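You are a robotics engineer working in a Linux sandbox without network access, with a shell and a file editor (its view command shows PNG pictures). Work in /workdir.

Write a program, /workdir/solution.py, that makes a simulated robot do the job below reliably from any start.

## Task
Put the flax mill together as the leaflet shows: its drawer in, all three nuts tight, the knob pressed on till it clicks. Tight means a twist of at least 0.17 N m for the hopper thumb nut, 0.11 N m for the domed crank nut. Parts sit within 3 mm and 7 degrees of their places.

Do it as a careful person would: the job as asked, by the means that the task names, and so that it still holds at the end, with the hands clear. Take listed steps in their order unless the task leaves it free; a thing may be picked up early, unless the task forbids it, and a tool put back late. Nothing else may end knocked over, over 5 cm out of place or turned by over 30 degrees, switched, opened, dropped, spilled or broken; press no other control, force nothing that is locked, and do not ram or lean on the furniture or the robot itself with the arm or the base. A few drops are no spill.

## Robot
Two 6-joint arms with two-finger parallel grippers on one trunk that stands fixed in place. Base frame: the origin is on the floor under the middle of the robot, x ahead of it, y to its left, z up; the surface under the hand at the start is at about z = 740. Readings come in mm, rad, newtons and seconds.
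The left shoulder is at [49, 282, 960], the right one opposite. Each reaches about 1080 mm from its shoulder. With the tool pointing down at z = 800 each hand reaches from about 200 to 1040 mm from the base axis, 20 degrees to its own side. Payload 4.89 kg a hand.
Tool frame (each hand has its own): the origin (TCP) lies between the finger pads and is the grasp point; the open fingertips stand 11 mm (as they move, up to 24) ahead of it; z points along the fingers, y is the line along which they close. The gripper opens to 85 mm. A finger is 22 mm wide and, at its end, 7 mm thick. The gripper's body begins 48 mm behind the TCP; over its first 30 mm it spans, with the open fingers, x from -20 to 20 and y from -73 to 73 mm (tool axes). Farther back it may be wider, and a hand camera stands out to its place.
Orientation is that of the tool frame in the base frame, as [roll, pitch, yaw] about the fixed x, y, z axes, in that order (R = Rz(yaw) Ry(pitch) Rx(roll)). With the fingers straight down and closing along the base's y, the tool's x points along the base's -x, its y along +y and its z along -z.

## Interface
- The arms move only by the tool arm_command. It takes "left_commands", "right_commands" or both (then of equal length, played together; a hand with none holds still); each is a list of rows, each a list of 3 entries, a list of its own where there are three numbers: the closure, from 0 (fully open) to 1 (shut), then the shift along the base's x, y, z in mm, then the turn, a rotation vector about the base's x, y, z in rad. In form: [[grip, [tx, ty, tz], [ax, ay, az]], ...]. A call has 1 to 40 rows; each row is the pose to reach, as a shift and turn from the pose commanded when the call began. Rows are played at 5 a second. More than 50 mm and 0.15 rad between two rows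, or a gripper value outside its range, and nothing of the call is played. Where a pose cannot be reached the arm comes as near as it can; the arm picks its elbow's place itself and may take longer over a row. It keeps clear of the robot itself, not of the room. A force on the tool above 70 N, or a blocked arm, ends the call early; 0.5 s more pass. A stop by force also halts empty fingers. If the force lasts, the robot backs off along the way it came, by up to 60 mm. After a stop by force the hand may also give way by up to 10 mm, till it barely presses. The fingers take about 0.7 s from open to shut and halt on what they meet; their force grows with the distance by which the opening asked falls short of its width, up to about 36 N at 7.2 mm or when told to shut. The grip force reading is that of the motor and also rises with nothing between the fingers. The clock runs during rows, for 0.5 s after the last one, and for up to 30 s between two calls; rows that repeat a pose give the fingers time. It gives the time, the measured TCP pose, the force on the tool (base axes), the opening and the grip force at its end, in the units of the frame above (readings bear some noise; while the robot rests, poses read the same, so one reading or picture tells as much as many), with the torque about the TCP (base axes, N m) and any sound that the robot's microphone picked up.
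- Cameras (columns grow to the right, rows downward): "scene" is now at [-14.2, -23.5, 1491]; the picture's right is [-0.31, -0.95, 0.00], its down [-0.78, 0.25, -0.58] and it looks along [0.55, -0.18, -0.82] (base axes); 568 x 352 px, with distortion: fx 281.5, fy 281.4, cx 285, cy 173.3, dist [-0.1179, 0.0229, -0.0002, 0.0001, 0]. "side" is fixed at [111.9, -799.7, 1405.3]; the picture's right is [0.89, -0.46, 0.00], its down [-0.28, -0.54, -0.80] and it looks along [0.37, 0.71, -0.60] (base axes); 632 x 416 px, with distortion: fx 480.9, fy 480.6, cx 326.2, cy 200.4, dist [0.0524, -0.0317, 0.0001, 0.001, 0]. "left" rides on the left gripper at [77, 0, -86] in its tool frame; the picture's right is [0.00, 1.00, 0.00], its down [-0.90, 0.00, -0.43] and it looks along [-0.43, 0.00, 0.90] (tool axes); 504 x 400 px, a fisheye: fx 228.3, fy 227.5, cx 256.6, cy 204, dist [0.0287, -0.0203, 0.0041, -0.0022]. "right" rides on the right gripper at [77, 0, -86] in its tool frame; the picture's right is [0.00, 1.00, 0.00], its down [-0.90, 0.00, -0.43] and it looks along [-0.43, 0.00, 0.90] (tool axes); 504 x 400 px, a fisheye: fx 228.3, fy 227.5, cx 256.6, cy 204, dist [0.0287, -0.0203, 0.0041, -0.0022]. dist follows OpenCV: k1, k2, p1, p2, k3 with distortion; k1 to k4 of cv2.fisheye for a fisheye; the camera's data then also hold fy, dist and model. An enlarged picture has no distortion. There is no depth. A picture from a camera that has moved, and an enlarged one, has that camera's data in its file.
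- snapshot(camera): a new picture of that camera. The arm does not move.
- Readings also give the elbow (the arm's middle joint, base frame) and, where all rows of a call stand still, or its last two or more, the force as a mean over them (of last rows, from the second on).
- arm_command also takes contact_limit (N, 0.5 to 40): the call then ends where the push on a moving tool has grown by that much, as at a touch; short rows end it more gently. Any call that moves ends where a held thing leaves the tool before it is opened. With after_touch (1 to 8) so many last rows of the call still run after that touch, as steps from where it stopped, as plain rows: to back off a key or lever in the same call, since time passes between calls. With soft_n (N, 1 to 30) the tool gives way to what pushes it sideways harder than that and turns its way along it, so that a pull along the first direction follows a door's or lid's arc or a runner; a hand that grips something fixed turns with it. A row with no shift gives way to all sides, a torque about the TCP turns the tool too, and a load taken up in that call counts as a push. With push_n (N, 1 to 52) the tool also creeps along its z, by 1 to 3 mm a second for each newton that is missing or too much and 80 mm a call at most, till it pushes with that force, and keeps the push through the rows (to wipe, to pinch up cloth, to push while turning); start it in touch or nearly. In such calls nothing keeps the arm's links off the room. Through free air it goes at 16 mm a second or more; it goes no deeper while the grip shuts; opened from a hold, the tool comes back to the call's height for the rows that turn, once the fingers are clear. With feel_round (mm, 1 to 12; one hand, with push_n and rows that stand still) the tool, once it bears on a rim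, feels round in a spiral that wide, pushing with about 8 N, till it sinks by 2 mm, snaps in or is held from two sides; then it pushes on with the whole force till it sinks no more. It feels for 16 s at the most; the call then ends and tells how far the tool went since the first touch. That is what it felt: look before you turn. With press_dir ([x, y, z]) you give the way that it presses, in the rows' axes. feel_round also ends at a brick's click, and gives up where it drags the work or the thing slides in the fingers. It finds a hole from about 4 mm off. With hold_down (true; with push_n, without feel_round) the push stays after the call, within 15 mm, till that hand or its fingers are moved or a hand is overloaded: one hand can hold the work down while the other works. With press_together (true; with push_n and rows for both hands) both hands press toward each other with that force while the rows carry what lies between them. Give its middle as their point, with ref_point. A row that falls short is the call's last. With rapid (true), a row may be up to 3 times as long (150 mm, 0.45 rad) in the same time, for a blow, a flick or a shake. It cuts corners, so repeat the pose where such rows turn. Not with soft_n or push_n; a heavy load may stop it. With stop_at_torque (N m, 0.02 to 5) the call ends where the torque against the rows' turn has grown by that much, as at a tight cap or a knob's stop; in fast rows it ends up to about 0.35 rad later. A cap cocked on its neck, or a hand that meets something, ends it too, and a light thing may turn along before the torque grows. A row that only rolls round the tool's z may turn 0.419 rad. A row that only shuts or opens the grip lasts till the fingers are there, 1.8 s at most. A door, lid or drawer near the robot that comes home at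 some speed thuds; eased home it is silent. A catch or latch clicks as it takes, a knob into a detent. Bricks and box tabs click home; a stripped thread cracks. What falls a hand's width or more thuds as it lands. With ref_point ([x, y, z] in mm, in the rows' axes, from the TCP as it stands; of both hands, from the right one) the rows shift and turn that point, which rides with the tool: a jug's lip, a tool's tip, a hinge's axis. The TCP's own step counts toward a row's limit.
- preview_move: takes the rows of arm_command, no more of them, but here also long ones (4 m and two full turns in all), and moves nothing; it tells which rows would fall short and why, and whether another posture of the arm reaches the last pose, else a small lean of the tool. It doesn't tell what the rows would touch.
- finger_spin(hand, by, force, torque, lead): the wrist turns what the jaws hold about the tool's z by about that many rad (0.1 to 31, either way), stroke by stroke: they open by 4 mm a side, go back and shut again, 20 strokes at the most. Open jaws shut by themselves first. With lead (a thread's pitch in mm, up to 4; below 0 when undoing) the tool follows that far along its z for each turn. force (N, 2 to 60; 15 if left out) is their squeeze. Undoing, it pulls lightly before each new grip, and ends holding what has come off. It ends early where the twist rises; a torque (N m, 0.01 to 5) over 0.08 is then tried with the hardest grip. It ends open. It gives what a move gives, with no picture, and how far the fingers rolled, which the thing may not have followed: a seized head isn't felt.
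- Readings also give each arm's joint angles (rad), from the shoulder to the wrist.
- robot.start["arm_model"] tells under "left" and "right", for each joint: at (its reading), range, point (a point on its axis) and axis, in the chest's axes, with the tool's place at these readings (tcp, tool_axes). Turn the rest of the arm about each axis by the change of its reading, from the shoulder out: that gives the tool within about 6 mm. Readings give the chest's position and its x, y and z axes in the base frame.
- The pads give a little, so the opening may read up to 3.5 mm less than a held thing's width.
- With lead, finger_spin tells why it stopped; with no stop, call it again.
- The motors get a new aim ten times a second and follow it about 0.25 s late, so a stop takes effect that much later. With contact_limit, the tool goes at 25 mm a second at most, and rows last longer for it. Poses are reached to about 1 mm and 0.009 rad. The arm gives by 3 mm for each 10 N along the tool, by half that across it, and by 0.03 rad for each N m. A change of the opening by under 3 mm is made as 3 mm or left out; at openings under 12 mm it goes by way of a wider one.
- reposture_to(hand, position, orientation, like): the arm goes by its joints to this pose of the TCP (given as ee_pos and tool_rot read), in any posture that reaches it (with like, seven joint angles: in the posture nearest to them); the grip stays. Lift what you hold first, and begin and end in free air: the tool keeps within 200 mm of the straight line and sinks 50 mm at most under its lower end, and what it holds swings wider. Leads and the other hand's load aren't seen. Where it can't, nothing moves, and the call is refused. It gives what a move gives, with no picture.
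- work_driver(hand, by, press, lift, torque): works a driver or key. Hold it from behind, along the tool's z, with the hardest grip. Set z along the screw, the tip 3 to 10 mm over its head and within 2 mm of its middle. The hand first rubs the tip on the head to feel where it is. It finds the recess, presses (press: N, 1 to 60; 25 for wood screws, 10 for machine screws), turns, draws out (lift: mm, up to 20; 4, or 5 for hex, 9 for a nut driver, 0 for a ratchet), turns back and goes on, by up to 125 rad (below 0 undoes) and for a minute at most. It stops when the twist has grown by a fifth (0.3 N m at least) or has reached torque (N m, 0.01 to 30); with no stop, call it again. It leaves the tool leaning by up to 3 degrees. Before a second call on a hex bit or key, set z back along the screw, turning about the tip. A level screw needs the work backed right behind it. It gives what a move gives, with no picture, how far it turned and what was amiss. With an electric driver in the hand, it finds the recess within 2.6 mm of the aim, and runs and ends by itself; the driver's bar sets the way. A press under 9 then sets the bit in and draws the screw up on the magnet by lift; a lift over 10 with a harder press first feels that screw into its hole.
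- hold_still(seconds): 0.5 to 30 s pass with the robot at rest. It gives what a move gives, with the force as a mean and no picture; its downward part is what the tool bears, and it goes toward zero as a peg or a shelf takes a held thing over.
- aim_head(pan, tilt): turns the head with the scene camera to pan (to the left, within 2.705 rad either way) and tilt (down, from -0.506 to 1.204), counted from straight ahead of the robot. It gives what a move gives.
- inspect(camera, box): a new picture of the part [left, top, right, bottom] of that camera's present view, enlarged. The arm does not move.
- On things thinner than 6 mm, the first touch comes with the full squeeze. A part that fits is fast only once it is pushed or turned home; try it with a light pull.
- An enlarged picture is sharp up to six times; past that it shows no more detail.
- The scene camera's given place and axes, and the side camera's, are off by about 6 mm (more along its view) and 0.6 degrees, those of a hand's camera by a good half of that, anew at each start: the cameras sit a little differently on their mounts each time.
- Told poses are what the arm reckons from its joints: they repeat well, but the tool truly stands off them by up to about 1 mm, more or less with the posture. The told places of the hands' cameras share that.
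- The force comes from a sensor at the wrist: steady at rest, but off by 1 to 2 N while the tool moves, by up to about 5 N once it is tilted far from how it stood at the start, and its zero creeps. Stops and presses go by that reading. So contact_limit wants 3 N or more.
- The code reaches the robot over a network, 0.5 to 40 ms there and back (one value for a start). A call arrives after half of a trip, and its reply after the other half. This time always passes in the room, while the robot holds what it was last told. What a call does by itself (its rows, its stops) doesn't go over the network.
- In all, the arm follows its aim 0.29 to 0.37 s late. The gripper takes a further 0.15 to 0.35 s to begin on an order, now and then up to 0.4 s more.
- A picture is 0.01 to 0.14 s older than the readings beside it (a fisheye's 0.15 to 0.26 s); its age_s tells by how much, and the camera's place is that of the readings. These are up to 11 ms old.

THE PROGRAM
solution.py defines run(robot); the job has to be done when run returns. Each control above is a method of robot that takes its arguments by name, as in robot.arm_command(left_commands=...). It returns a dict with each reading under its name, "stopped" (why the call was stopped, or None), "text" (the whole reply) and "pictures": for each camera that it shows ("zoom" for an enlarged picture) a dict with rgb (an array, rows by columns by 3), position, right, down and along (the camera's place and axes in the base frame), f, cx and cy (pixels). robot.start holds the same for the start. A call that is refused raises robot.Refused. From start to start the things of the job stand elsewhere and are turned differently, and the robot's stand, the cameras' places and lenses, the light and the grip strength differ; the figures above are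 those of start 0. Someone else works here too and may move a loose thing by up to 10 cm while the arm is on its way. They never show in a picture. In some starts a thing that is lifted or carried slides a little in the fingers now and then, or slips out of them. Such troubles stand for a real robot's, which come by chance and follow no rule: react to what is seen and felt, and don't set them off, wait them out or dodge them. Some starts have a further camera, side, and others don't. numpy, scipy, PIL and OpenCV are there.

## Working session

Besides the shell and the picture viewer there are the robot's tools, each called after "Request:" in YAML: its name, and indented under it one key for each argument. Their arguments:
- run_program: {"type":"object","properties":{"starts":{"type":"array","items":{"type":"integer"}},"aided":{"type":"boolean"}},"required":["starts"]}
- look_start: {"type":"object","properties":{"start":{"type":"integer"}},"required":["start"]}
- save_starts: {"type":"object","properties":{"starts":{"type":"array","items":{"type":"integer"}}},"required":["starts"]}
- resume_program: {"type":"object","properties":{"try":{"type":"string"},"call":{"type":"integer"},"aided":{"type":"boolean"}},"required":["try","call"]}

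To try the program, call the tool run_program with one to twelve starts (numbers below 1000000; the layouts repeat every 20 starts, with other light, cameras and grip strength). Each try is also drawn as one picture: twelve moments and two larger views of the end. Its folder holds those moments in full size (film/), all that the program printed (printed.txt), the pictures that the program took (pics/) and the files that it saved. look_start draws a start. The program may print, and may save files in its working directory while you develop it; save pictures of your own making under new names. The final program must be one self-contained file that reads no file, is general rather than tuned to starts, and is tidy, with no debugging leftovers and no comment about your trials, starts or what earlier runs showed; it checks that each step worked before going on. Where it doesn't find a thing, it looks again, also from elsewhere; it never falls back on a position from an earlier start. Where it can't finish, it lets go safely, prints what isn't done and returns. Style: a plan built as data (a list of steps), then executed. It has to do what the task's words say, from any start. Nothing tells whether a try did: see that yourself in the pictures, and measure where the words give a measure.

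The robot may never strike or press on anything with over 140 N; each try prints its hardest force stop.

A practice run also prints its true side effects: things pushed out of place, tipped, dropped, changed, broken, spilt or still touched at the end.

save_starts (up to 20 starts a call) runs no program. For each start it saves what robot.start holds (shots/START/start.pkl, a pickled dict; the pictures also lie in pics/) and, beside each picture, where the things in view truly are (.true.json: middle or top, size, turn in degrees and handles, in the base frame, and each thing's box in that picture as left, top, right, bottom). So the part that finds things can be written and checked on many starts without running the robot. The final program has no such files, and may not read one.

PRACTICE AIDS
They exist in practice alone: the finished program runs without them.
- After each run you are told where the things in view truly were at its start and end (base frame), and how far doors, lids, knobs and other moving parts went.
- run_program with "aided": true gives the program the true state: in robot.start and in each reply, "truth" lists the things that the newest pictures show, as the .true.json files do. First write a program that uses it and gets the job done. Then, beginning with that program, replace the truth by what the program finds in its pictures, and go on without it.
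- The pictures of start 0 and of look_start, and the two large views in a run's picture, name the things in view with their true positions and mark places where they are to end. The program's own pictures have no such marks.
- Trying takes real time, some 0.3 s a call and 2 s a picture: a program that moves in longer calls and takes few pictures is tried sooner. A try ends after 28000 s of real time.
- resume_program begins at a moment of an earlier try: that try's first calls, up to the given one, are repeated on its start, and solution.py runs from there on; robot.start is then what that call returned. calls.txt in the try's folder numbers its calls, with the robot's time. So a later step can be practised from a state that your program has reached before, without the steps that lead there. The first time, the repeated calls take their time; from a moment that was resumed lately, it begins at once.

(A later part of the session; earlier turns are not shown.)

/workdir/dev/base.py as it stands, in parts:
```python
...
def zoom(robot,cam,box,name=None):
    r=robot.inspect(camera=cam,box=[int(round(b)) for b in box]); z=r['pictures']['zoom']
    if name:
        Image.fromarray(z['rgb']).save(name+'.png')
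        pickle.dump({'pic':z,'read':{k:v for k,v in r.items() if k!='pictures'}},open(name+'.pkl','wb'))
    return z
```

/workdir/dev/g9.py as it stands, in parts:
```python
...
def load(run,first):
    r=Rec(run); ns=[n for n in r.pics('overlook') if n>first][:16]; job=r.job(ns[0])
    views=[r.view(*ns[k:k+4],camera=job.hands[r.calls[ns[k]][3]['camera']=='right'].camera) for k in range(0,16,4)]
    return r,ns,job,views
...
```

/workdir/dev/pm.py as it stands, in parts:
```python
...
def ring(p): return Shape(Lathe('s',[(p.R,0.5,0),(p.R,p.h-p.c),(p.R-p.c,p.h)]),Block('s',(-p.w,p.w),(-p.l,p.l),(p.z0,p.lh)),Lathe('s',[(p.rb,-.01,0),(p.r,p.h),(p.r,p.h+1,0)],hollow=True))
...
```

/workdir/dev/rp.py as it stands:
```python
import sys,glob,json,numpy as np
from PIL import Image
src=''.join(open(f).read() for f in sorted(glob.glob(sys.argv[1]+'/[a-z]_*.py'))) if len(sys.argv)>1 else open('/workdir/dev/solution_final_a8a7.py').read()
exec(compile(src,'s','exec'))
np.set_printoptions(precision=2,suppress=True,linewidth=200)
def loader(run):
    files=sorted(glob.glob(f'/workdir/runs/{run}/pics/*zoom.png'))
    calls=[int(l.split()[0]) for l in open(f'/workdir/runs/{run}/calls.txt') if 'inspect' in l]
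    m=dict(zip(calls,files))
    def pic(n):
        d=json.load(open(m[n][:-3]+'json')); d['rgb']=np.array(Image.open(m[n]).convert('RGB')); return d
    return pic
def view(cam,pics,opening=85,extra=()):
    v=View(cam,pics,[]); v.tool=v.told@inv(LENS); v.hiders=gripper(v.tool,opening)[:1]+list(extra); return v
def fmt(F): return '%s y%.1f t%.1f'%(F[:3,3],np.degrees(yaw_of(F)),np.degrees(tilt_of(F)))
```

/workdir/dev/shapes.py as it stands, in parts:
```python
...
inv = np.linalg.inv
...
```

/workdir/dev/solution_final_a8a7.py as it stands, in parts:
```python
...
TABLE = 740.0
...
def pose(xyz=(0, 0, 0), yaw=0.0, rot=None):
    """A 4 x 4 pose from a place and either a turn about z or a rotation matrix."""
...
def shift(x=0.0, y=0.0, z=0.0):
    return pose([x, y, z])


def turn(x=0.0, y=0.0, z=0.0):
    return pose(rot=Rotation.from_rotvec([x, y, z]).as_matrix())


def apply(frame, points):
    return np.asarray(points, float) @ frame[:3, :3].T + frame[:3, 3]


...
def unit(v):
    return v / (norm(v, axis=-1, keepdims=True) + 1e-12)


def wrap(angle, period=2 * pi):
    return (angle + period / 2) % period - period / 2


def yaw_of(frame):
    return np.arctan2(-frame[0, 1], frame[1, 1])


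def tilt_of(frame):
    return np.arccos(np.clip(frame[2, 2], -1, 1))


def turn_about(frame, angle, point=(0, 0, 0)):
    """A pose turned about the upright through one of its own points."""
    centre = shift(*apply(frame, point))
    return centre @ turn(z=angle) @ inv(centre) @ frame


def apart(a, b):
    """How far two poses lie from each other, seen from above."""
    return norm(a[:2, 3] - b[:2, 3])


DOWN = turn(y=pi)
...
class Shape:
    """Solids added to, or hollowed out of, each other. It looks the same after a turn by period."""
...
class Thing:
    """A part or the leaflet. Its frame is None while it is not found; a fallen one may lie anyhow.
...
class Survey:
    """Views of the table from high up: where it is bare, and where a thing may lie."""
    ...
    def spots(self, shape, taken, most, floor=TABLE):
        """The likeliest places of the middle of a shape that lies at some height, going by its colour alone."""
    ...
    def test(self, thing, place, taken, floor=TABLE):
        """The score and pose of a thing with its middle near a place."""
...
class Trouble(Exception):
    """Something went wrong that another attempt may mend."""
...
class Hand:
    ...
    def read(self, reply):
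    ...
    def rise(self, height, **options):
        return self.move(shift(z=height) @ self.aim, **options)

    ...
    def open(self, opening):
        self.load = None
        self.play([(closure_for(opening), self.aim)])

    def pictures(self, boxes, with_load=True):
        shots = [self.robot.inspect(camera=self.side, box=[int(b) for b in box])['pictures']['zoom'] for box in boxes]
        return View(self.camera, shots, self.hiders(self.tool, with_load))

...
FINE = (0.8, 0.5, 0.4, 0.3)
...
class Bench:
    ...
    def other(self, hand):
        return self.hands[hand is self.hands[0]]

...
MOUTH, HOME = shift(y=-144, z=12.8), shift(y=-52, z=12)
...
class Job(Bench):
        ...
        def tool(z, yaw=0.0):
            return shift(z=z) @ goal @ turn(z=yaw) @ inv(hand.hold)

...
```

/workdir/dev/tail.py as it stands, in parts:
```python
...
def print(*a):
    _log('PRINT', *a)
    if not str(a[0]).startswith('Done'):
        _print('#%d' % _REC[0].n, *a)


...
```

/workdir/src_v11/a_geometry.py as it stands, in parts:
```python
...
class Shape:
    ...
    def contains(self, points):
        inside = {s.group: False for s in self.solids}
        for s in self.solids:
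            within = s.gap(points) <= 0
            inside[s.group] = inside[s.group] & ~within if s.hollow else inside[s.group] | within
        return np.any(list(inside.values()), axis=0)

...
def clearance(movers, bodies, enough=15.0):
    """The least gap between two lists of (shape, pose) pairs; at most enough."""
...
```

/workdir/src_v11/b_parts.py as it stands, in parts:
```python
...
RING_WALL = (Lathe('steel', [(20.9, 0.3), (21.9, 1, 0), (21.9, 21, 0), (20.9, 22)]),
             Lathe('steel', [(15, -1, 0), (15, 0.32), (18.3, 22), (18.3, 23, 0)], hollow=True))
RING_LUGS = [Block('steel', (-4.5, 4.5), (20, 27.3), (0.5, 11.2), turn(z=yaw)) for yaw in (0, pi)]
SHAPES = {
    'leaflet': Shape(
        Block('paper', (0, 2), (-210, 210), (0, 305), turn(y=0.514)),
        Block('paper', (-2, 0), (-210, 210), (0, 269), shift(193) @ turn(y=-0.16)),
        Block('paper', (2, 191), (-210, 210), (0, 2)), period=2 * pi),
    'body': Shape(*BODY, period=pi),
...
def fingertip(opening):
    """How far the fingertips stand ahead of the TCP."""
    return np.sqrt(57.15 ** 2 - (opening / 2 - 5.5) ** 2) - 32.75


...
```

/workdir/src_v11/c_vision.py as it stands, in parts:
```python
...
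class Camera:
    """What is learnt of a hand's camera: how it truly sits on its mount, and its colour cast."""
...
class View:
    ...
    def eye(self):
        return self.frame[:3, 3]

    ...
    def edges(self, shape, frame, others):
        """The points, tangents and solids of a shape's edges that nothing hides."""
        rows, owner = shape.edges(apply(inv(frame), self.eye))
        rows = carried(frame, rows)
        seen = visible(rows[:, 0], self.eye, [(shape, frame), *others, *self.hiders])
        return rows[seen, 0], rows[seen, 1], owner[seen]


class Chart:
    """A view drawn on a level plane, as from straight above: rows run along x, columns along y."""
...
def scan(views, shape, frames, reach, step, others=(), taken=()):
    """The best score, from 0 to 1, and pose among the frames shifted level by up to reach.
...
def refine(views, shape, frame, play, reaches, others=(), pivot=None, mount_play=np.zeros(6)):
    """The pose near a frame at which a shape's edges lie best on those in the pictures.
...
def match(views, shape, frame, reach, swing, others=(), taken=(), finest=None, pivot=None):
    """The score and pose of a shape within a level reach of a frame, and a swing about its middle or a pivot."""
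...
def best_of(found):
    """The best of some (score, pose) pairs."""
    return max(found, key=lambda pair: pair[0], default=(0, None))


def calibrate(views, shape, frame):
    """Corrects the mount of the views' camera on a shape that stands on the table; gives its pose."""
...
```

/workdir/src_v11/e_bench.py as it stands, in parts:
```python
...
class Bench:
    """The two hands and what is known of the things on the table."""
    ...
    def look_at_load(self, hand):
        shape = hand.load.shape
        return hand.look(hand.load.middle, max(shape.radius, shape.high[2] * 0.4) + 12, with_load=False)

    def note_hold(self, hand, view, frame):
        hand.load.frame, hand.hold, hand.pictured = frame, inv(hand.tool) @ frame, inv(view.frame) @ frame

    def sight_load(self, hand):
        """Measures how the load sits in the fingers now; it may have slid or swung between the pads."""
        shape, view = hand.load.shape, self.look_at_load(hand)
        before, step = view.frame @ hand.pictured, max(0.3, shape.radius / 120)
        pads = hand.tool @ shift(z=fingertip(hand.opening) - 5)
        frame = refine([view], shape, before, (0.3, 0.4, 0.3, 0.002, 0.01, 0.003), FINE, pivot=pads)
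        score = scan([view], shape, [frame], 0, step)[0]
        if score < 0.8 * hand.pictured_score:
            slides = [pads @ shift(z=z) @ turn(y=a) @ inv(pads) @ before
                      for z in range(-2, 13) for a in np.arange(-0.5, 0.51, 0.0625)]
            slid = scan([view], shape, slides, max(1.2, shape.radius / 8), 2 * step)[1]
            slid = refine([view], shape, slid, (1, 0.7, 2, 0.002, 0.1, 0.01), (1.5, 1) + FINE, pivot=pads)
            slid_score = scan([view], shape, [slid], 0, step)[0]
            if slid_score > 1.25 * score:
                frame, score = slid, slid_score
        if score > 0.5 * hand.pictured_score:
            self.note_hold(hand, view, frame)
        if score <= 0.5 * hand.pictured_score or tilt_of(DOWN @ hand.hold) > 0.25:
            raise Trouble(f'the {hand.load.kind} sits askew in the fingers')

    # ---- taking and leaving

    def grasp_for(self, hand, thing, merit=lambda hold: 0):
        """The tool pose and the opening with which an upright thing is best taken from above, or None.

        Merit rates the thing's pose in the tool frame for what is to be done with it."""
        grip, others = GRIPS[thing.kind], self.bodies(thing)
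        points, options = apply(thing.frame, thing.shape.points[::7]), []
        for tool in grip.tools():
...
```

View /workdir/dev/m_a.png

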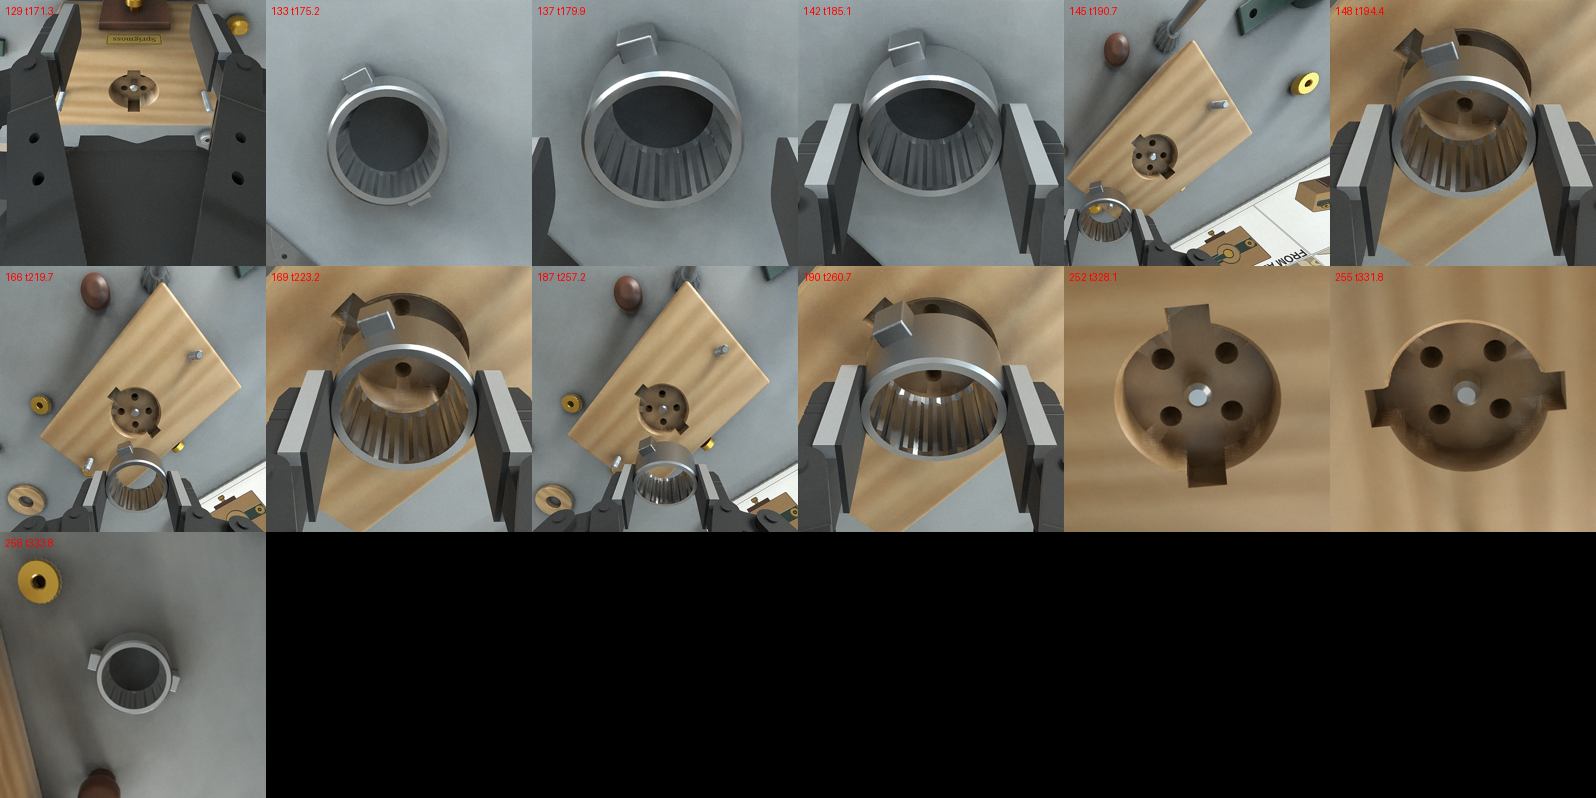

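View /workdir/dev/m_b.png

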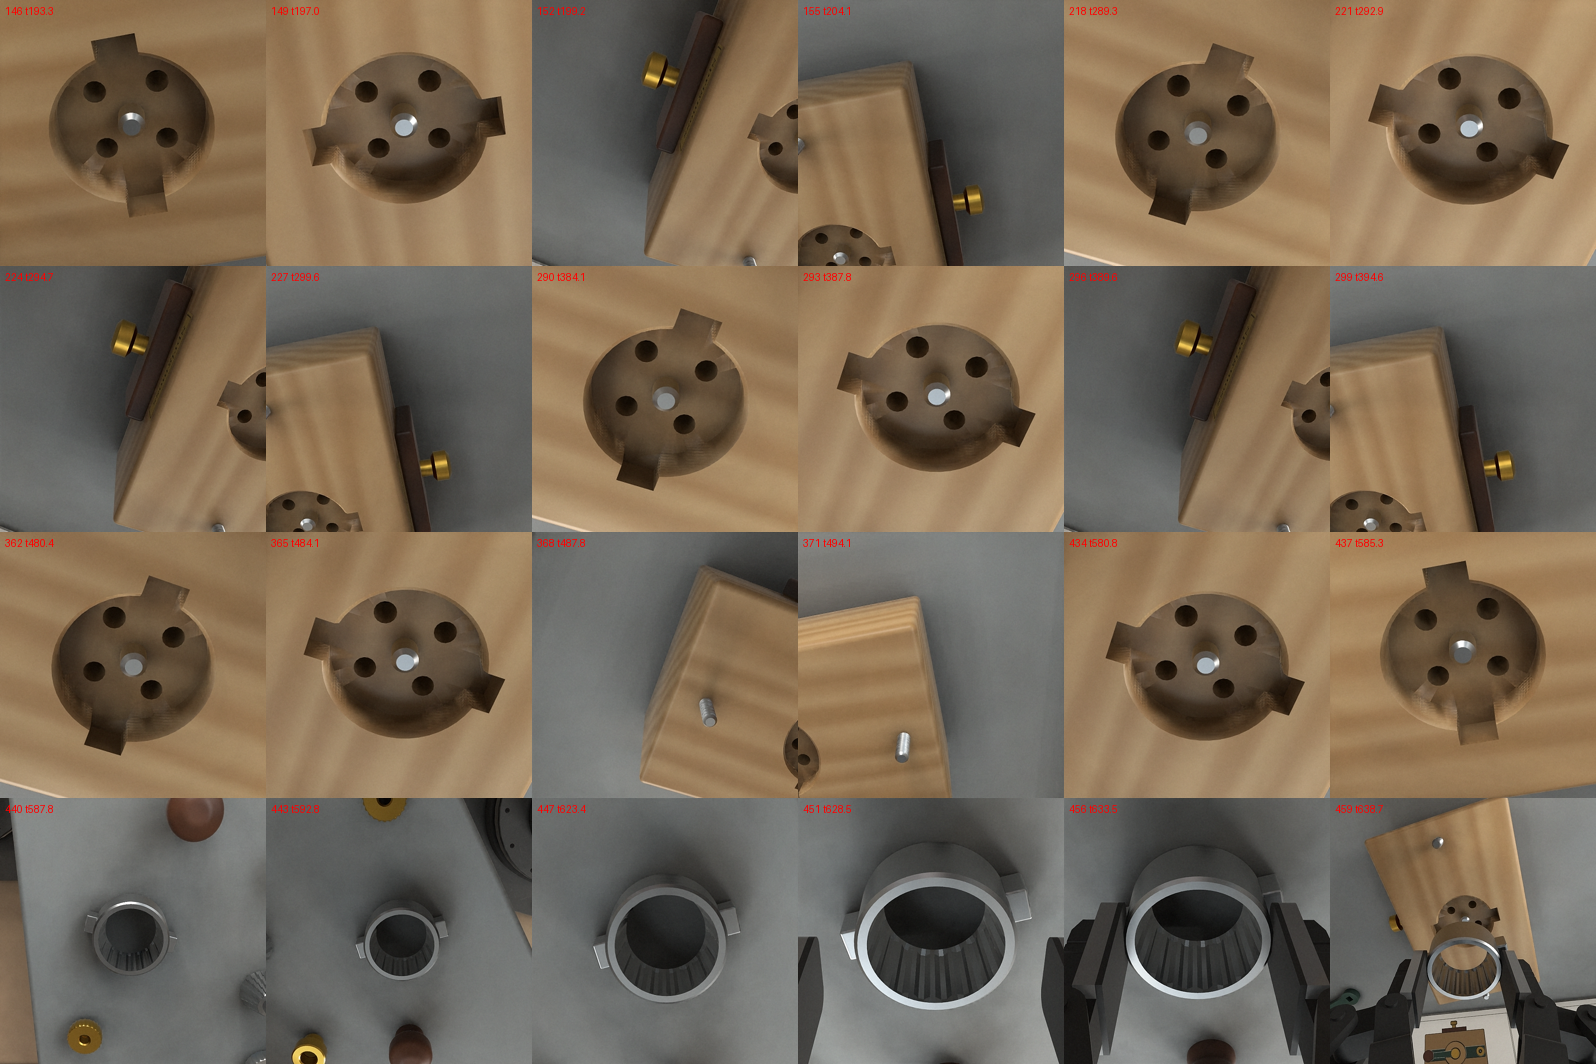

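```bash
cd /workdir && sed -n 233,310p src/c_vision.py; grep -n "RING_\|'ring': Grip" -A2 src/b_parts.py | head -24; cat >> dev/rp.py <<'EOF'
def setup(run,body,right=False):
    pic=loader(run); cam=Camera()
    calls=[int(l.split()[0]) for l in open(f'/workdir/runs/{run}/calls.txt') if 'inspect' in l]
    for ids in ((calls[4:8],calls[12:16]) if right else (calls[0:4],calls[8:12])):
        v=view(cam,[pic(i) for i in ids])
        chart = Chart(v, v.eye[:2] - [120, 220], v.eye[:2] + [220, 220], TABLE, 4)
        cam.cast = cam.cast + np.median(chart.hues[chart.known], 0)
    vs=[view(cam,[pic(i)]) for i in (calls[20:24] if right else calls[16:20])]
    return pic,cam,calibrate(vs,SHAPES['body'],body)
def draw(v,shape,frames,W=400):
    im=v.pictures[0]['rgb'].copy(); p=v.pictures[0]
    for F,c in zip(frames,[(0,255,0),(255,0,0),(0,0,255)]):
        pts=apply(inv(v.frame),v.edges(shape,F,[])[0])
        for u in pts[:,:2]/pts[:,2:]*p['f']+[p['cx'],p['cy']]: cv2.circle(im,(int(u[0]),int(u[1])),1,c,-1)
    return cv2.resize(im,(W,W))
EOF
cat > dev/rp3.py <<'EOF'
exec(open('/workdir/dev/rp.py').read())
pic,cam,body=setup('057_start1067',pose([514,-50,740],np.radians(95)))
print(fmt(body))
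shape=SHAPES['ring']; ims=[]
for i in (133,137,142,148,169,190):
    v=view(cam,[pic(i)],43.8 if i>140 else 58); print(i,fmt(v.tool@DOWN))
    if i<145:
        s,frame=match([v],shape,pose([260,188,740],np.radians(162)),16,pi)
        angles=np.arange(0,pi,0.05); turns=[turn_about(frame,a) for a in angles]
        sc=[scan([v],Shape(*RING_LUGS),[t],0,0.3,[(Shape(*RING_WALL),frame)])[0] for t in turns]
        s2,f2=scan([v],Shape(*RING_LUGS),turns,0,0.3,[(Shape(*RING_WALL),frame)])
        f3=refine([v],shape,f2,(2,2,0,0,0,0.1),FINE)
        print('  ',s,fmt(frame),s2,fmt(f2),fmt(f3))
        print('  ',sorted([(round(s,2),round(np.degrees(wrap(yaw_of(t),pi)))) for s,t in zip(sc,turns)])[::-1][:8])
        ims.append(draw(v,shape,[f3]))
Image.fromarray(np.hstack(ims)).save('/workdir/dev/m_a.png')
EOF
time python3 dev/rp3.py
```

```text
    return max(found, key=lambda pair: pair[0], default=(0, None))


def calibrate(views, shape, frame):
    """Corrects the mount of the views' camera on a shape that stands on the table; gives its pose."""
    camera, terms, seeming = views[0].camera, [], []
    low = min(views, key=lambda v: v.eye[2])
    rise = max(range(-12, 13, 4), key=lambda z: match([low], shape, shift(z=z) @ frame, 18, 0.05, finest=1.0)[0])
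    camera.mount = camera.mount @ shift(*-rise * low.frame[2, :3])
    for view in views:
        seeming.append(match([view], shape, frame, 18, 0.05, finest=1.0)[1])
        top = apply(frame, [0, 0, shape.high[2]]) - view.eye
        axes, level = view.frame[:3, :3], np.c_[np.eye(2), -top[:2] / top[2]]
        terms.append(np.c_[20 * np.eye(2), -4 * level @ axes, -0.008 * level @ np.cross(axes.T, top).T])
    terms, offsets = np.vstack(terms), np.concatenate([(f - frame)[:2, 3] for f in seeming])
    answer = np.linalg.solve(terms.T @ terms + np.eye(8), terms.T @ offsets)
    camera.mount = camera.mount @ nudge(np.r_[4 * answer[2:5], 0.008 * answer[5:]])
    frame = pose(frame[:3, 3] + np.r_[20 * answer[:2], 0], rot=seeming[0][:3, :3])
    return refine(views, shape, frame, (5, 5, 0, 0, 0, 0.05), (2.5, 2, 1.5, 1.5, 1, 1, 0.8, 0.6, 0.5, 0.4),
                  mount_play=(4, 4, 5, 0.01, 0.01, 0.01))


class Survey:
    """Views of the table from high up: where it is bare, and where a thing may lie."""

    LOW, HIGH, STEP = np.array([120.0, -720.0]), np.array([1000.0, 720.0]), 3.0

    def __init__(self, views):
        self.views = views
        self.charts = [Chart(v, self.LOW, self.HIGH, TABLE, self.STEP) for v in views]
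        for chart in self.charts:
            chart.known &= ~chart.covered_by(chart.view.hiders)
        plain = np.any([c.known & (likeness(c.hues, 'steel') > 0.8) & (c.slope < 0.03) for c in self.charts], axis=0)
        plain = cv2.morphologyEx(plain.astype(np.uint8), cv2.MORPH_OPEN, np.ones((5, 5)))
        _, labels, sizes, _ = cv2.connectedComponentsWithStats(plain, connectivity=4)
        self.bare = labels == 1 + np.argmax(np.r_[sizes[1:, cv2.CC_STAT_AREA], 0])
        top = np.zeros(plain.shape, np.uint8)
        if self.bare.any():
            cv2.fillConvexPoly(top, cv2.convexHull(cv2.findNonZero(self.bare.astype(np.uint8))), 1)
        self.inland = cv2.distanceTransform(np.pad(top, 1), cv2.DIST_L2, 5)[1:-1, 1:-1] * self.STEP

    def from_edge(self, points):
        """How far inside the table's edge points lie."""
        cells = np.round((points[..., :2] - self.LOW) / self.STEP).astype(int)
        cells = np.clip(cells, 0, np.array(self.inland.shape) - 1)
        return self.inland[cells[..., 0], cells[..., 1]]

    def spots(self, shape, taken, most, floor=TABLE):
        """The likeliest places of the middle of a shape that lies at some height, going by its colour alone."""
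        colour, rise, found = shape.solids[0].colour, floor - TABLE + shape.middle[2], []
        for chart in self.charts:
            cue = likeness(chart.hues, colour) * (chart.known & (self.inland > 6) & ~chart.covered_by(taken))
            if colour == 'steel':
                cue *= np.clip(chart.slope / 0.05 - 0.5, 0, 1)
            cue = cv2.GaussianBlur(cue.astype(np.float32), (0, 0), 0.55 * shape.radius / self.STEP)
            eye = chart.view.eye
            for i, j in np.argwhere((cue == cv2.dilate(cue, np.ones((5, 5)))) & (cue > 0.06)):
                found.append((cue[i, j], eye + (chart.places[i, j] - eye) * (1 - rise / (eye[2] - TABLE))))
        spots = []
        for _, place in sorted(found, key=lambda f: -f[0]):
            if all(norm(place - other) > 8 + 0.3 * shape.radius for other in spots):
                spots.append(place)
        return spots[:most]

    def nearest(self, place):
        """The views that look down on a place steeply enough, or else the steepest."""
        slant = [norm((v.eye - place)[:2]) / (v.eye - place)[2] for v in self.views]
        return [v for v, s in zip(self.views, slant) if s <= max(0.65, min(slant))]

    def test(self, thing, place, taken, floor=TABLE):
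        """The score and pose of a thing with its middle near a place."""
        found = []
        for shape, laid in thing.postures:
            reach, swing = 8 + 0.4 * max(shape.radius, shape.high[2] / 2), pi * (shape.radius > 40 or thing.fallen)
            frame = shift(*place[:2] - shape.middle[:2], floor)
            score, frame = match(self.nearest(place), shape, frame, reach, swing, taken=taken)
            found.append((score, frame @ laid))
        return best_of(found)
32:RING_WALL = (Lathe('steel', [(20.9, 0.3), (21.9, 1, 0), (21.9, 21, 0), (20.9, 22)]),
33-             Lathe('steel', [(15, -1, 0), (15, 0.32), (18.3, 22), (18.3, 23, 0)], hollow=True))
34:RING_LUGS = [Block('steel', (-4.5, 4.5), (20, 27.3), (0.5, 11.2), turn(z=yaw)) for yaw in (0, pi)]
35-
36-SHAPES = {
--
65:    'ring': Shape(*RING_WALL, *RING_LUGS, period=pi),
66-    'spindle': Shape(
67-        Lathe('steel', [(13.9, 0.3), (13.9, 2, 0), (7.75, 22, 0), (5, 22.01, 0), (5, 84)]),
--
141:    'ring': Grip(13.5, 42.3),
142-    'spindle': Grip(85.5, 6.6, tuple(np.arange(4) * pi / 2)),
143-    'hopper': Grip(34, 56, (0, pi)),
[513.91 -50.75 740.  ] y95.6 t0.0
133 [248.7  171.13 881.33] y-135.0 t0.4
   0.44540637731552124 [259.68 187.68 740.  ] y-171.1 t0.0 0.17823956906795502 [259.68 187.68 740.  ] y-16.4 t0.0 [259.61 187.78 740.  ] y-17.9 t0.0
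   [(0.17, 7), (0.16, 9), (0.16, -19), (0.15, 12), (0.15, -16), (0.14, 75), (0.13, 15), (0.13, 4)]
137 [259.02 186.89 791.24] y-124.9 t0.4
   0.45148909091949463 [259.21 188.   740.  ] y-170.8 t0.0 0.24114735424518585 [259.21 188.   740.  ] y-18.9 t0.0 [259.24 187.89 740.  ] y-18.1 t0.0
   [(0.26, -19), (0.18, -22), (0.16, 9), (0.16, 1), (0.15, -13), (0.14, -16), (0.14, -88), (0.13, 21)]
142 [258.79 187.05 776.77] y-124.9 t0.2
   0.46099433302879333 [259.21 188.32 740.  ] y-169.2 t0.0 0.21260656416416168 [259.21 188.32 740.  ] y-17.4 t0.0 [259.27 188.3  740.  ] y-17.2 t0.0
   [(0.22, -17), (0.18, 6), (0.17, -20), (0.16, 0), (0.15, 11), (0.15, 8), (0.15, 3), (0.15, -40)]
148 [446.27 -59.05 865.77] y-41.5 t0.1
169 [446.87 -58.56 866.28] y-41.5 t0.2
190 [443.87 -60.06 864.2 ] y-40.3 t2.6
real	0m7.614s
user	0m7.399s
sys	0m0.204s
```

```bash
cd /workdir && ls shots | tr '\n' ' '; ls shots/7/pics | head -5; cat > dev/rp4.py <<'EOF'
import sys
part=int(sys.argv.pop(1))
exec(open('/workdir/dev/rp.py').read())
import os
def truth(k):
    out={}
    for f in glob.glob(f'/workdir/shots/{k}/pics/*.true.json'):
        t=json.load(open(f)); t=t.get('things',t) if isinstance(t,dict) else t
        for x in t: out[x['name']]=x
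    return out
runs=[os.path.basename(r) for r in sorted(glob.glob('/workdir/runs/05[347]_start*'))][part::2]
shape=SHAPES['ring']
for run in runs:
    T=truth(int(run.split('start')[1])%20); b,r=T['mill body'],T['burr ring']
    pic=loader(run); calls=[int(l.split()[0]) for l in open(f'/workdir/runs/{run}/calls.txt') if 'inspect' in l]
    files=sorted(glob.glob(f'/workdir/runs/{run}/pics/*zoom.json')); ids=[]
    for c,f in list(zip(calls,files))[24:90]:
        p=json.load(open(f)); d=np.array(r['centre'])-p['position']
        if p['position'][2]<1010 and norm(np.cross(d,p['along']))<14: ids.append(c)
    ids=ids[:2]
    if len(ids)<2 or ids[1]-ids[0]>6: print(run,'skip',ids); continue
    right=np.array(r['centre'])[1]+b['centre'][1]<0
    pic,cam,body=setup(run,pose(b['centre'][:2]+[740],np.radians(b['yaw'])),right)
    vs=[view(cam,[pic(i)],58) for i in ids]; res=[]
    fs=[match([v],shape,pose(r['centre'][:2]+[740]),16,pi) for v in vs]
    if fs[1][0]<0.25 or apart(fs[0][1],fs[1][1])>2: print(run,'bad',fs[1][0],apart(fs[0][1],fs[1][1])); continue
    for use,frame in (([vs[0]],fs[0][1]),([vs[1]],fs[1][1]),(vs,fs[1][1])):
        turns=[turn_about(frame,a) for a in np.arange(0,pi,0.05)]
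        s2,f2=scan(use,Shape(*RING_LUGS),turns,0,0.3,[(Shape(*RING_WALL),frame)])
        far=[t for t in turns if abs(wrap(yaw_of(t)-np.radians(r['yaw']),pi))>0.15]
        s3=scan(use,Shape(*RING_LUGS),far,0,0.3,[(Shape(*RING_WALL),frame)])[0]
        res.append('%4.0f %.2f/%.2f'%(np.degrees(wrap(yaw_of(f2)-np.radians(r['yaw']),pi)),s2,s3))
    print(run,' | '.join(res),flush=True)
EOF
(timeout 200 python3 dev/rp4.py 0 > /tmp/r0.txt 2>&1 &) ; timeout 200 python3 dev/rp4.py 1 > /tmp/r1.txt 2>&1; sleep 3; cat /tmp/r0.txt /tmp/r1.txt
```

```text
0 1 10 11 12 13 14 15 16 17 18 19 2 3 4 5 6 7 8 9 000_left.json
000_left.png
000_left.true.json
000_right.json
000_right.png
053_start1026 skip []
053_start1028 skip []
053_start1030 skip []
053_start1032 skip []
053_start1034 skip []
053_start1036 skip []
054_start1038 skip []
054_start1040 skip []
054_start1042 skip []
054_start1044 skip []
054_start1046 skip []
054_start1048 skip []
057_start1059 skip []
057_start1061 skip []
057_start1063 skip []
057_start1065 skip []
057_start1067 skip [137]
057_start1069 skip []
053_start1027 skip [136]
053_start1029 skip []
053_start1031 skip [120]
053_start1033 skip []
053_start1035 skip []
053_start1037 skip []
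054_start1039 skip []
054_start1041 skip []
054_start1043 skip []
054_start1045 skip []
054_start1047 skip [136]
054_start1049 skip []
057_start1060 skip []
057_start1062 skip []
057_start1064 skip []
057_start1066 skip []
057_start1068 skip []
057_start1070 skip []
```

```bash
cd /workdir && python3 - <<'EOF'
s=open('dev/rp4.py').read()
s=s.replace("if p['position'][2]<1010 and norm(np.cross(d,p['along']))<14: ids.append(c)",
"""w,h=Image.open(f[:-4]+'png').size; ray=unit(np.array(p['along'])+np.array(p['right'])*(w/2-p['cx'])/p['f']+np.array(p['down'])*(h/2-p['cy'])/p['f'])
        if p['position'][2]<1010 and norm(np.cross(d,ray))<20: ids.append(c)""")
open('dev/rp4.py','w').write(s)
EOF
(timeout 200 python3 dev/rp4.py 0 > /tmp/r0.txt 2>&1 &) ; timeout 200 python3 dev/rp4.py 1 > /tmp/r1.txt 2>&1; sleep 3; cat /tmp/r0.txt /tmp/r1.txt
```

```text
053_start1026    1 0.36/0.17 |    1 0.31/0.17 |    1 0.37/0.19
053_start1028   -1 0.36/0.14 |   -2 0.34/0.16 |   -2 0.33/0.14
053_start1030    1 0.45/0.18 |    1 0.25/0.14 |    1 0.35/0.15
053_start1032   -0 0.43/0.21 |   -2 0.36/0.20 |   -2 0.38/0.20
053_start1034    1 0.30/0.15 |    2 0.21/0.13 |   -1 0.25/0.14
053_start1036 bad 0.23259353637695312 3.5905443397346843
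054_start1038    1 0.30/0.15 |   -1 0.22/0.19 |   -1 0.22/0.15
054_start1040    1 0.33/0.13 |    1 0.25/0.15 |    1 0.29/0.14
054_start1042   -0 0.40/0.14 |   -1 0.30/0.19 |    2 0.25/0.15
054_start1044    1 0.33/0.15 |    1 0.33/0.17 |    1 0.31/0.15
054_start1046    1 0.36/0.16 |   -1 0.24/0.15 |    2 0.30/0.14
054_start1048   -1 0.33/0.15 |   -2 0.35/0.17 |   -2 0.31/0.16
057_start1059    0 0.35/0.18 |    0 0.23/0.13 |    0 0.30/0.15
057_start1061    1 0.44/0.18 |    1 0.25/0.15 |    1 0.36/0.15
057_start1063   -2 0.30/0.14 |    0 0.27/0.14 |    0 0.23/0.14
057_start1065    0 0.33/0.17 |   -1 0.30/0.19 |   -1 0.25/0.14
057_start1067    0 0.18/0.18 |   -1 0.27/0.14 |   -1 0.19/0.17
057_start1069    1 0.37/0.15 |    1 0.30/0.20 |    1 0.29/0.17
053_start1027   -1 0.27/0.16 |   -1 0.28/0.19 |   -1 0.25/0.18
053_start1029    2 0.37/0.13 |   20 0.24/0.23 |    0 0.33/0.20
053_start1031    1 0.37/0.21 |   30 0.20/0.20 |    2 0.26/0.20
053_start1033    1 0.41/0.14 |    1 0.27/0.16 |    1 0.33/0.17
053_start1035 bad 0.13335086405277252 3.7634375779995133
053_start1037    1 0.35/0.15 |   20 0.23/0.23 |   -0 0.28/0.19
054_start1039    1 0.33/0.13 |   -1 0.22/0.16 |   -1 0.25/0.15
054_start1041    1 0.40/0.17 |    2 0.27/0.14 |    2 0.31/0.16
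054_start1043   -1 0.31/0.18 |   -2 0.37/0.16 |   -2 0.35/0.15
054_start1045    0 0.31/0.19 |   -0 0.33/0.22 |   -0 0.30/0.16
054_start1047   -0 0.20/0.18 |   26 0.22/0.21 |   26 0.21/0.21
054_start1049 bad 0.05608898028731346 12.623357841881
057_start1060   -1 0.33/0.16 |   -1 0.29/0.17 |   -1 0.29/0.17
057_start1062   -1 0.31/0.15 |    0 0.35/0.20 |    0 0.35/0.17
057_start1064 bad 0.05730815976858139 16.676228902172923
057_start1066    0 0.39/0.19 |   -1 0.29/0.17 |   -1 0.24/0.15
057_start1068   -0 0.31/0.14 |   -1 0.37/0.16 |   -1 0.35/0.15
057_start1070    0 0.39/0.20 |    1 0.36/0.12 |   -2 0.34/0.16
```

```bash
cd /workdir && python3 - <<'EOF'
p='src/e_bench.py'; s=open(p).read()
a=s.index("    def sight_load(self, hand):"); b=s.index("    # ---- taking and leaving")
new='''    def fit_load(self, hand, views):
        """The score and pose of the load in some views, and whether it has slid or swung between the pads."""
        shape = hand.load.shape
        before, step = views[0].frame @ hand.pictured, max(0.3, shape.radius / 120)
        pads = hand.tool @ shift(z=fingertip(hand.opening) - 5)
        frame = refine(views, shape, before, (0.3, 0.4, 0.3, 0.002, 0.01, 0.003), FINE, pivot=pads)
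        score = scan(views, shape, [frame], 0, step)[0]
        if score < 0.8 * hand.pictured_score:
            slides = [pads @ shift(z=z) @ turn(y=a) @ inv(pads) @ before
                      for z in range(-2, 13) for a in np.arange(-0.5, 0.51, 0.0625)]
            slid = scan(views, shape, slides, max(1.2, shape.radius / 8), 2 * step)[1]
            slid = refine(views, shape, slid, (1, 0.7, 2, 0.002, 0.1, 0.01), (1.5, 1) + FINE, pivot=pads)
            slid_score = scan(views, shape, [slid], 0, step)[0]
            if slid_score > 1.25 * score:
                return slid_score, slid, True
        return score, frame, False

    def sight_load(self, hand):
        """Measures how the load sits in the fingers now.

        A slide has to show from higher up as well: the load rides with the camera, what lies behind it does not."""
        view = self.look_at_load(hand)
        score, frame, has_slid = self.fit_load(hand, [view])
        if has_slid:
            hand.rise(30, rest=3)
            first, view = view, self.look_at_load(hand)
            first.told, first.hiders = view.told, view.hiders
            score, frame, _ = self.fit_load(hand, [view, first])
        if score > 0.5 * hand.pictured_score:
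            self.note_hold(hand, view, frame)
        if score <= 0.5 * hand.pictured_score or tilt_of(DOWN @ hand.hold) > 0.25:
            raise Trouble(f'the {hand.load.kind} sits askew in the fingers')

'''
open(p,'w').write(s[:a]+new+s[b:])
EOF
cat > dev/rp5.py <<'EOF'
exec(open('/workdir/dev/rp.py').read())
from types import SimpleNamespace as NS
pic,cam,body=setup('057_start1061',pose([515,80,740],np.radians(-29)))
shape=SHAPES['spindle']
v=view(cam,[pic(151)],6.6)
frame=match([v],shape,pose([*v.tool[:2,3],740],yaw_of(v.tool)),3,0.3)[1]
frame=refine([v],shape,frame,(2,2,0,0,0,0.05),FINE)
hand=NS(load=NS(shape=shape),pictured=inv(v.frame)@frame,pictured_score=scan([v],shape,[frame],0,0.3)[0],opening=6.6)
for ids in ([157],[170],[157,170],[170,157],[154,157],[167,170],[183],[180,183]):
    vs=[view(cam,[pic(i)],6.6) for i in ids]
    for w in vs[1:]: w.told,w.hiders=vs[0].told,vs[0].hiders
    hand.tool=vs[0].tool
    s,f,sl=Bench.fit_load(None,hand,vs)
    print(ids,'%.2f'%s,sl,fmt(DOWN@inv(hand.tool)@f))
EOF
python3 dev/rp5.py /workdir/src; grep -n "inspect" runs/057_start1066/calls.txt | sed -n 25,60p | cut -d: -f2 | cut -d' ' -f1 | tr '\n' ' '; grep -n LEDGES src/b_parts.py
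```

```text
[157] 0.34 True [  -7.5     0.18 -111.75] y0.1 t3.6
[170] 0.26 False [  -0.71    0.05 -110.57] y0.2 t0.1
[157, 170] 0.28 False [  -1.      0.05 -110.59] y0.2 t0.2
[170, 157] 0.28 False [  -1.      0.05 -110.59] y0.2 t0.2
[154, 157] 0.30 False [  -1.19    0.1  -110.66] y0.2 t0.2
[167, 170] 0.29 False [  -0.71    0.04 -110.56] y0.2 t0.1
[183] 0.38 True [  -7.34    0.14 -112.32] y0.2 t4.1
[180, 183] 0.35 True [  -6.27    0.24 -113.79] y0.2 t4.2
58 62 67 70 75 91 97 101 106 122 123 124 125 126 127 128 129 134 135 136 137 138 139 140 141 146 149 152 155 170 171 172 173 174 175 176 22:LEDGES = [TABLE + z for z in (80, 85, 132, 141)]  # the tops of the body, the hopper's bar, its rim and the cover
228:        return min(TABLE, *LEDGES, key=lambda z: abs(z - foot))
```

```bash
cd /workdir && cat > dev/rp6.py <<'EOF'
exec(open('/workdir/dev/rp.py').read())
import pickle,os
run='057_start1066'
B=pose([538,-86,740],np.radians(11))
pic,L,body=setup(run,B); _,R,_=setup(run,B,True)
T={}
for f in glob.glob('/workdir/shots/6/pics/*.true.json'):
    t=json.load(open(f)); t=t.get('things',t) if isinstance(t,dict) else t
    for x in t: T[(x['name'],round(x['centre'][0]/10))]=x
NAME = {'mill hopper': 'hopper', 'burr spindle': 'spindle','flanged bush': 'bush', 'hopper cover': 'cover', 'spacer collar': 'collar', 'mill crank': 'crank', 'hopper thumb nut': 'thumb nut', 'domed crank nut': 'domed nut', 'crank knob': 'knob'}
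bodies=[(SHAPES['body'],body),(SHAPES['drawer'],body@HOME)]
for (n,_),x in T.items():
    if n in NAME: bodies.append((SHAPES[NAME[n]],pose(x['centre'][:2]+[740],np.radians(x['yaw']))@(shift(-35.3) if n=='mill crank' else np.eye(4))))
views=[view(c,[pic(i) for i in range(k,k+4)]) for c,k in ((L,122),(R,126),(L,134),(R,138))]
sv=Survey(views); ring=Thing('ring',fallen=True)
res=[]
for spot in sv.spots(ring.shape,bodies,12):
    s,f=sv.test(ring,spot,bodies)
    mid=apply(f,ring.shape.middle)
    inside=max(sh.contains(apply(inv(F)@f,ring.shape.points)).mean() for sh,F in bodies)
    print(spot,'%.2f'%s,mid,'t%.0f'%np.degrees(tilt_of(f)),'inside %.2f'%inside, 'clear %.1f'%clearance([(ring.shape,f)],bodies))
    res.append(f)
pickle.dump(res,open('/tmp/res.pkl','wb'))
EOF
time python3 dev/rp6.py /workdir/src; grep -n "def clearance" -A16 src/a_geometry.py; grep -n "def contains" -A8 src/a_geometry.py | tail -12
```

```text
[ 314.63 -121.33  751.15] 0.37 [ 313.05 -125.28  751.15] t0 inside 0.00 clear 15.0
[ 302.96 -134.29  751.15] 0.37 [ 312.44 -124.8   751.15] t0 inside 0.00 clear 15.0
[ 887.55 -100.1   751.15] 0.28 [863.94 -93.54 762.19] t90 inside 0.00 clear 15.0
[ 731.88 -213.61  751.15] 0.30 [ 752.91 -198.42  762.19] t90 inside 0.00 clear 15.0
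[802.3  193.01 751.15] 0.33 [794.89 212.76 762.19] t90 inside 0.00 clear 15.0
[714.25 -37.34 751.15] 0.19 [721.17 -16.59 762.19] t90 inside 0.00 clear 15.0
[878.63 226.39 751.15] 0.32 [859.07 247.26 762.19] t90 inside 0.00 clear 15.0
[714.25  77.23 751.15] 0.20 [715.41  93.37 762.19] t90 inside 0.00 clear 15.0
[717.19 -93.16 751.15] 0.17 [ 731.05 -102.4   762.19] t90 inside 0.00 clear 15.0
[ 890.38 -208.39  751.15] 0.29 [ 877.24 -222.85  762.19] t90 inside 0.00 clear 15.0
[822.95 -90.22 751.15] 0.35 [829.21 -97.73 762.19] t90 inside 0.00 clear 15.0
[ 720.13 -157.79  751.15] 0.21 [ 724.76 -171.68  762.19] t90 inside 0.00 clear 15.0
235:def clearance(movers, bodies, enough=15.0):
236-    """The least gap between two lists of (shape, pose) pairs; at most enough."""
237-    least = enough
238-    for (a, frame_a), (b, frame_b) in product(movers, bodies):
239-        size = (norm(a.high - a.low) + norm(b.high - b.low)) / 2
240-        if norm(apply(frame_a, a.middle) - apply(frame_b, b.middle)) < size + least:
241-            least = b.gap(apply(inv(frame_b) @ frame_a, a.points), least)
242-            least = a.gap(apply(inv(frame_a) @ frame_b, b.points), least)
243-    return least
188:    def contains(self, points):
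189-        inside = {s.group: False for s in self.solids}
190-        for s in self.solids:
191-            within = s.gap(points) <= 0
192-            inside[s.group] = inside[s.group] & ~within if s.hollow else inside[s.group] | within
193-        return np.any(list(inside.values()), axis=0)
194-
195-    def near(self, points, margin):
196-        """Which points lie within a margin of the box round the shape."""
real	0m34.895s
user	0m34.808s
sys	0m0.279s
```

```bash
cd /workdir && sed -i "s/^views=\[view/bodies.append((SHAPES['leaflet'],pose([812,5,740],np.radians(-88))@turn(z=pi\/2)@shift(-96.5)))\nviews=[view/" dev/rp6.py && time python3 dev/rp6.py /workdir/src; python3 - <<'EOF'
exec(open('/workdir/dev/rp.py').read())
pic=loader('057_start1066')
for i in (152,155,224,227,368,371,440,443):
    v=view(Camera(),[pic(i)]); print(i,fmt(v.tool@DOWN))
EOF
```

```text
[ 314.63 -121.33  751.15] 0.37 [ 313.05 -125.28  751.15] t0 inside 0.00 clear 15.0
[ 302.96 -134.29  751.15] 0.37 [ 312.44 -124.8   751.15] t0 inside 0.00 clear 15.0
[ 520.36 -172.48  751.15] 0.30 [ 504.76 -152.01  762.19] t90 inside 0.37 clear -12.3
[ 490.94 -173.54  751.15] 0.28 [ 512.74 -152.7   762.19] t90 inside 0.33 clear -10.8
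[ 734.82 -231.24  751.15] 0.25 [ 751.22 -226.55  762.19] t90 inside 0.00 clear 7.5
[ 602.58 -150.04  751.15] 0.43 [ 588.93 -131.14  762.19] t90 inside 0.51 clear -15.4
[429.2  -59.64 751.15] 0.14 [451.48 -56.07 762.19] t90 inside 0.24 clear -11.5
[590.83 161.37 751.15] 0.23 [608.5  176.96 762.19] t90 inside 0.05 clear -15.9
[ 402.84 -113.72  751.15] 0.15 [ 395.04 -125.86  762.19] t90 inside 0.00 clear 1.2
[587.8  182.32 751.15] 0.21 [609.57 174.03 751.15] t180 inside 0.07 clear -21.0
[ 414.56 -246.99  751.15] 0.19 [ 409.29 -228.56  751.15] t0 inside 0.03 clear -10.7
[637.74 -82.07 751.15] 0.36 [618.26 -66.92 762.19] t90 inside 0.54 clear -13.1
152 [ 585.27 -132.16  898.16] y29.9 t0.3
155 [ 585.1  -131.88  898.18] y180.0 t0.1
224 [ 585.71 -133.74  898.37] y29.9 t0.1
227 [ 585.51 -133.38  898.36] y179.7 t0.2
368 [616.3  -59.69 898.27] y119.9 t0.2
371 [616.7  -60.5  898.17] y-90.0 t0.2
440 [ 312.66 -125.57  898.57] y-90.1 t0.1
443 [ 312.63 -125.27  898.5 ] y60.0 t0.2
real	0m57.499s
user	0m57.466s
sys	0m0.256s
```

```bash
cd /workdir && python3 - <<'EOF'
p='src/c_vision.py'; s=open(p).read()
old='''        """The score and pose of a thing with its middle near a place."""'''
new='''        """The score and pose of a thing with its middle near a place; it cannot lie inside what is taken."""'''
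assert old in s; s=s.replace(old,new)
old='''            found.append((score, frame @ laid))
        return best_of(found)
'''
new='''            inside = any(other.contains(apply(inv(at) @ frame, shape.points)).mean() > 0.2 for other, at in taken)
            found.append((0 if inside else score, frame @ laid))
        return best_of(found)
'''
assert old in s; s=s.replace(old,new)
open(p,'w').write(s)
EOF
grep -n "'leaflet'" -A4 src/b_parts.py | head; time python3 dev/rp6.py /workdir/src
```

```text
37:    'leaflet': Shape(
38-        Block('paper', (0, 2), (-210, 210), (0, 305), turn(y=0.514)),
39-        Block('paper', (-2, 0), (-210, 210), (0, 269), shift(193) @ turn(y=-0.16)),
40-        Block('paper', (2, 191), (-210, 210), (0, 2)), period=2 * pi),
41-    'body': Shape(*BODY, period=pi),
[ 314.63 -121.33  751.15] 0.37 [ 313.05 -125.28  751.15] t0 inside 0.00 clear 15.0
[ 302.96 -134.29  751.15] 0.37 [ 312.44 -124.8   751.15] t0 inside 0.00 clear 15.0
[ 520.36 -172.48  751.15] 0.17 [ 529.13 -154.94  751.15] t180 inside 0.18 clear -9.7
[ 490.94 -173.54  751.15] 0.00 [ 492.84 -154.59  751.15] t0 inside 0.35 clear -15.2
[ 734.82 -231.24  751.15] 0.25 [ 751.22 -226.55  762.19] t90 inside 0.00 clear 7.5
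[ 602.58 -150.04  751.15] 0.00 [ 597.33 -129.04  751.15] t0 inside 0.50 clear -21.0
[429.2  -59.64 751.15] 0.00 [447.91 -71.22 751.15] t0 inside 0.31 clear -16.6
[590.83 161.37 751.15] 0.23 [608.5  176.96 762.19] t90 inside 0.05 clear -15.9
[ 402.84 -113.72  751.15] 0.15 [ 395.04 -125.86  762.19] t90 inside 0.00 clear 1.2
[587.8  182.32 751.15] 0.21 [609.57 174.03 751.15] t180 inside 0.07 clear -21.0
[ 414.56 -246.99  751.15] 0.19 [ 409.29 -228.56  751.15] t0 inside 0.03 clear -10.7
[637.74 -82.07 751.15] 0.00 [620.42 -92.89 751.15] t0 inside 0.56 clear -22.0
real	1m0.496s
user	1m0.239s
sys	0m0.280s
```

```bash
cd /workdir && cat > dev/rp7.py <<'EOF'
exec(open('/workdir/dev/rp.py').read())
pic,cam,body=setup('057_start1061',pose([515,80,740],np.radians(-29)))
shape=SHAPES['spindle']
vs=[view(cam,[pic(i)],20) for i in (189,192)]
body=pose([515.3,79.2,740],yaw_of(body))
others=[(SHAPES['body'],body),(SHAPES['ring'],body@shift(z=68))]
best=[]
for th in (0.5,0.6,0.7,0.8):
  for dz in (3,6,9,12):
    fr=[pose(body[:3,3]+[0,0,68+dz],a)@turn(y=th) for a in np.arange(2.8,3.4,0.05)]
    s,f=scan(vs,shape,fr,8,0.6,others); best.append((s,f)); print(th,dz,'%.2f'%s,end=' | ')
s,f=best_of(best)
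f=refine(vs,shape,f,(3,3,3,0.1,0.1,0.1),(2,1.5,1)+FINE,others)
ax=f[:3,2]; az=np.arctan2(ax[1],ax[0])
print(); print(scan(vs,shape,[f],0,0.4,others)[0],'tilt',tilt_of(f),'az',az,'foot',apply(inv(pose(body[:3,3],az)),f[:3,3]),'mid',apply(f,[0,0,52]))
Image.fromarray(np.hstack([draw(v,shape,[f],480) for v in vs])).save('/workdir/dev/m_a.png')
EOF
time python3 dev/rp7.py /workdir/src
```

```text
0.5 3 0.22 | 0.5 6 0.22 | 0.5 9 0.22 | 0.5 12 0.23 | 0.6 3 0.27 | 0.6 6 0.28 | 0.6 9 0.29 | 0.6 12 0.26 | 0.7 3 0.29 | 0.7 6 0.32 | 0.7 9 0.31 | 0.7 12 0.30 | 0.8 3 0.33 | 0.8 6 0.34 | 0.8 9 0.31 | 0.8 12 0.31 | 
0.32593533396720886 tilt 0.7944913838427224 az 2.987871690697812 foot [-1.82  0.05 74.15] mid [480.42  84.56 850.59]
real	0m5.431s
user	0m5.520s
sys	0m0.112s
```

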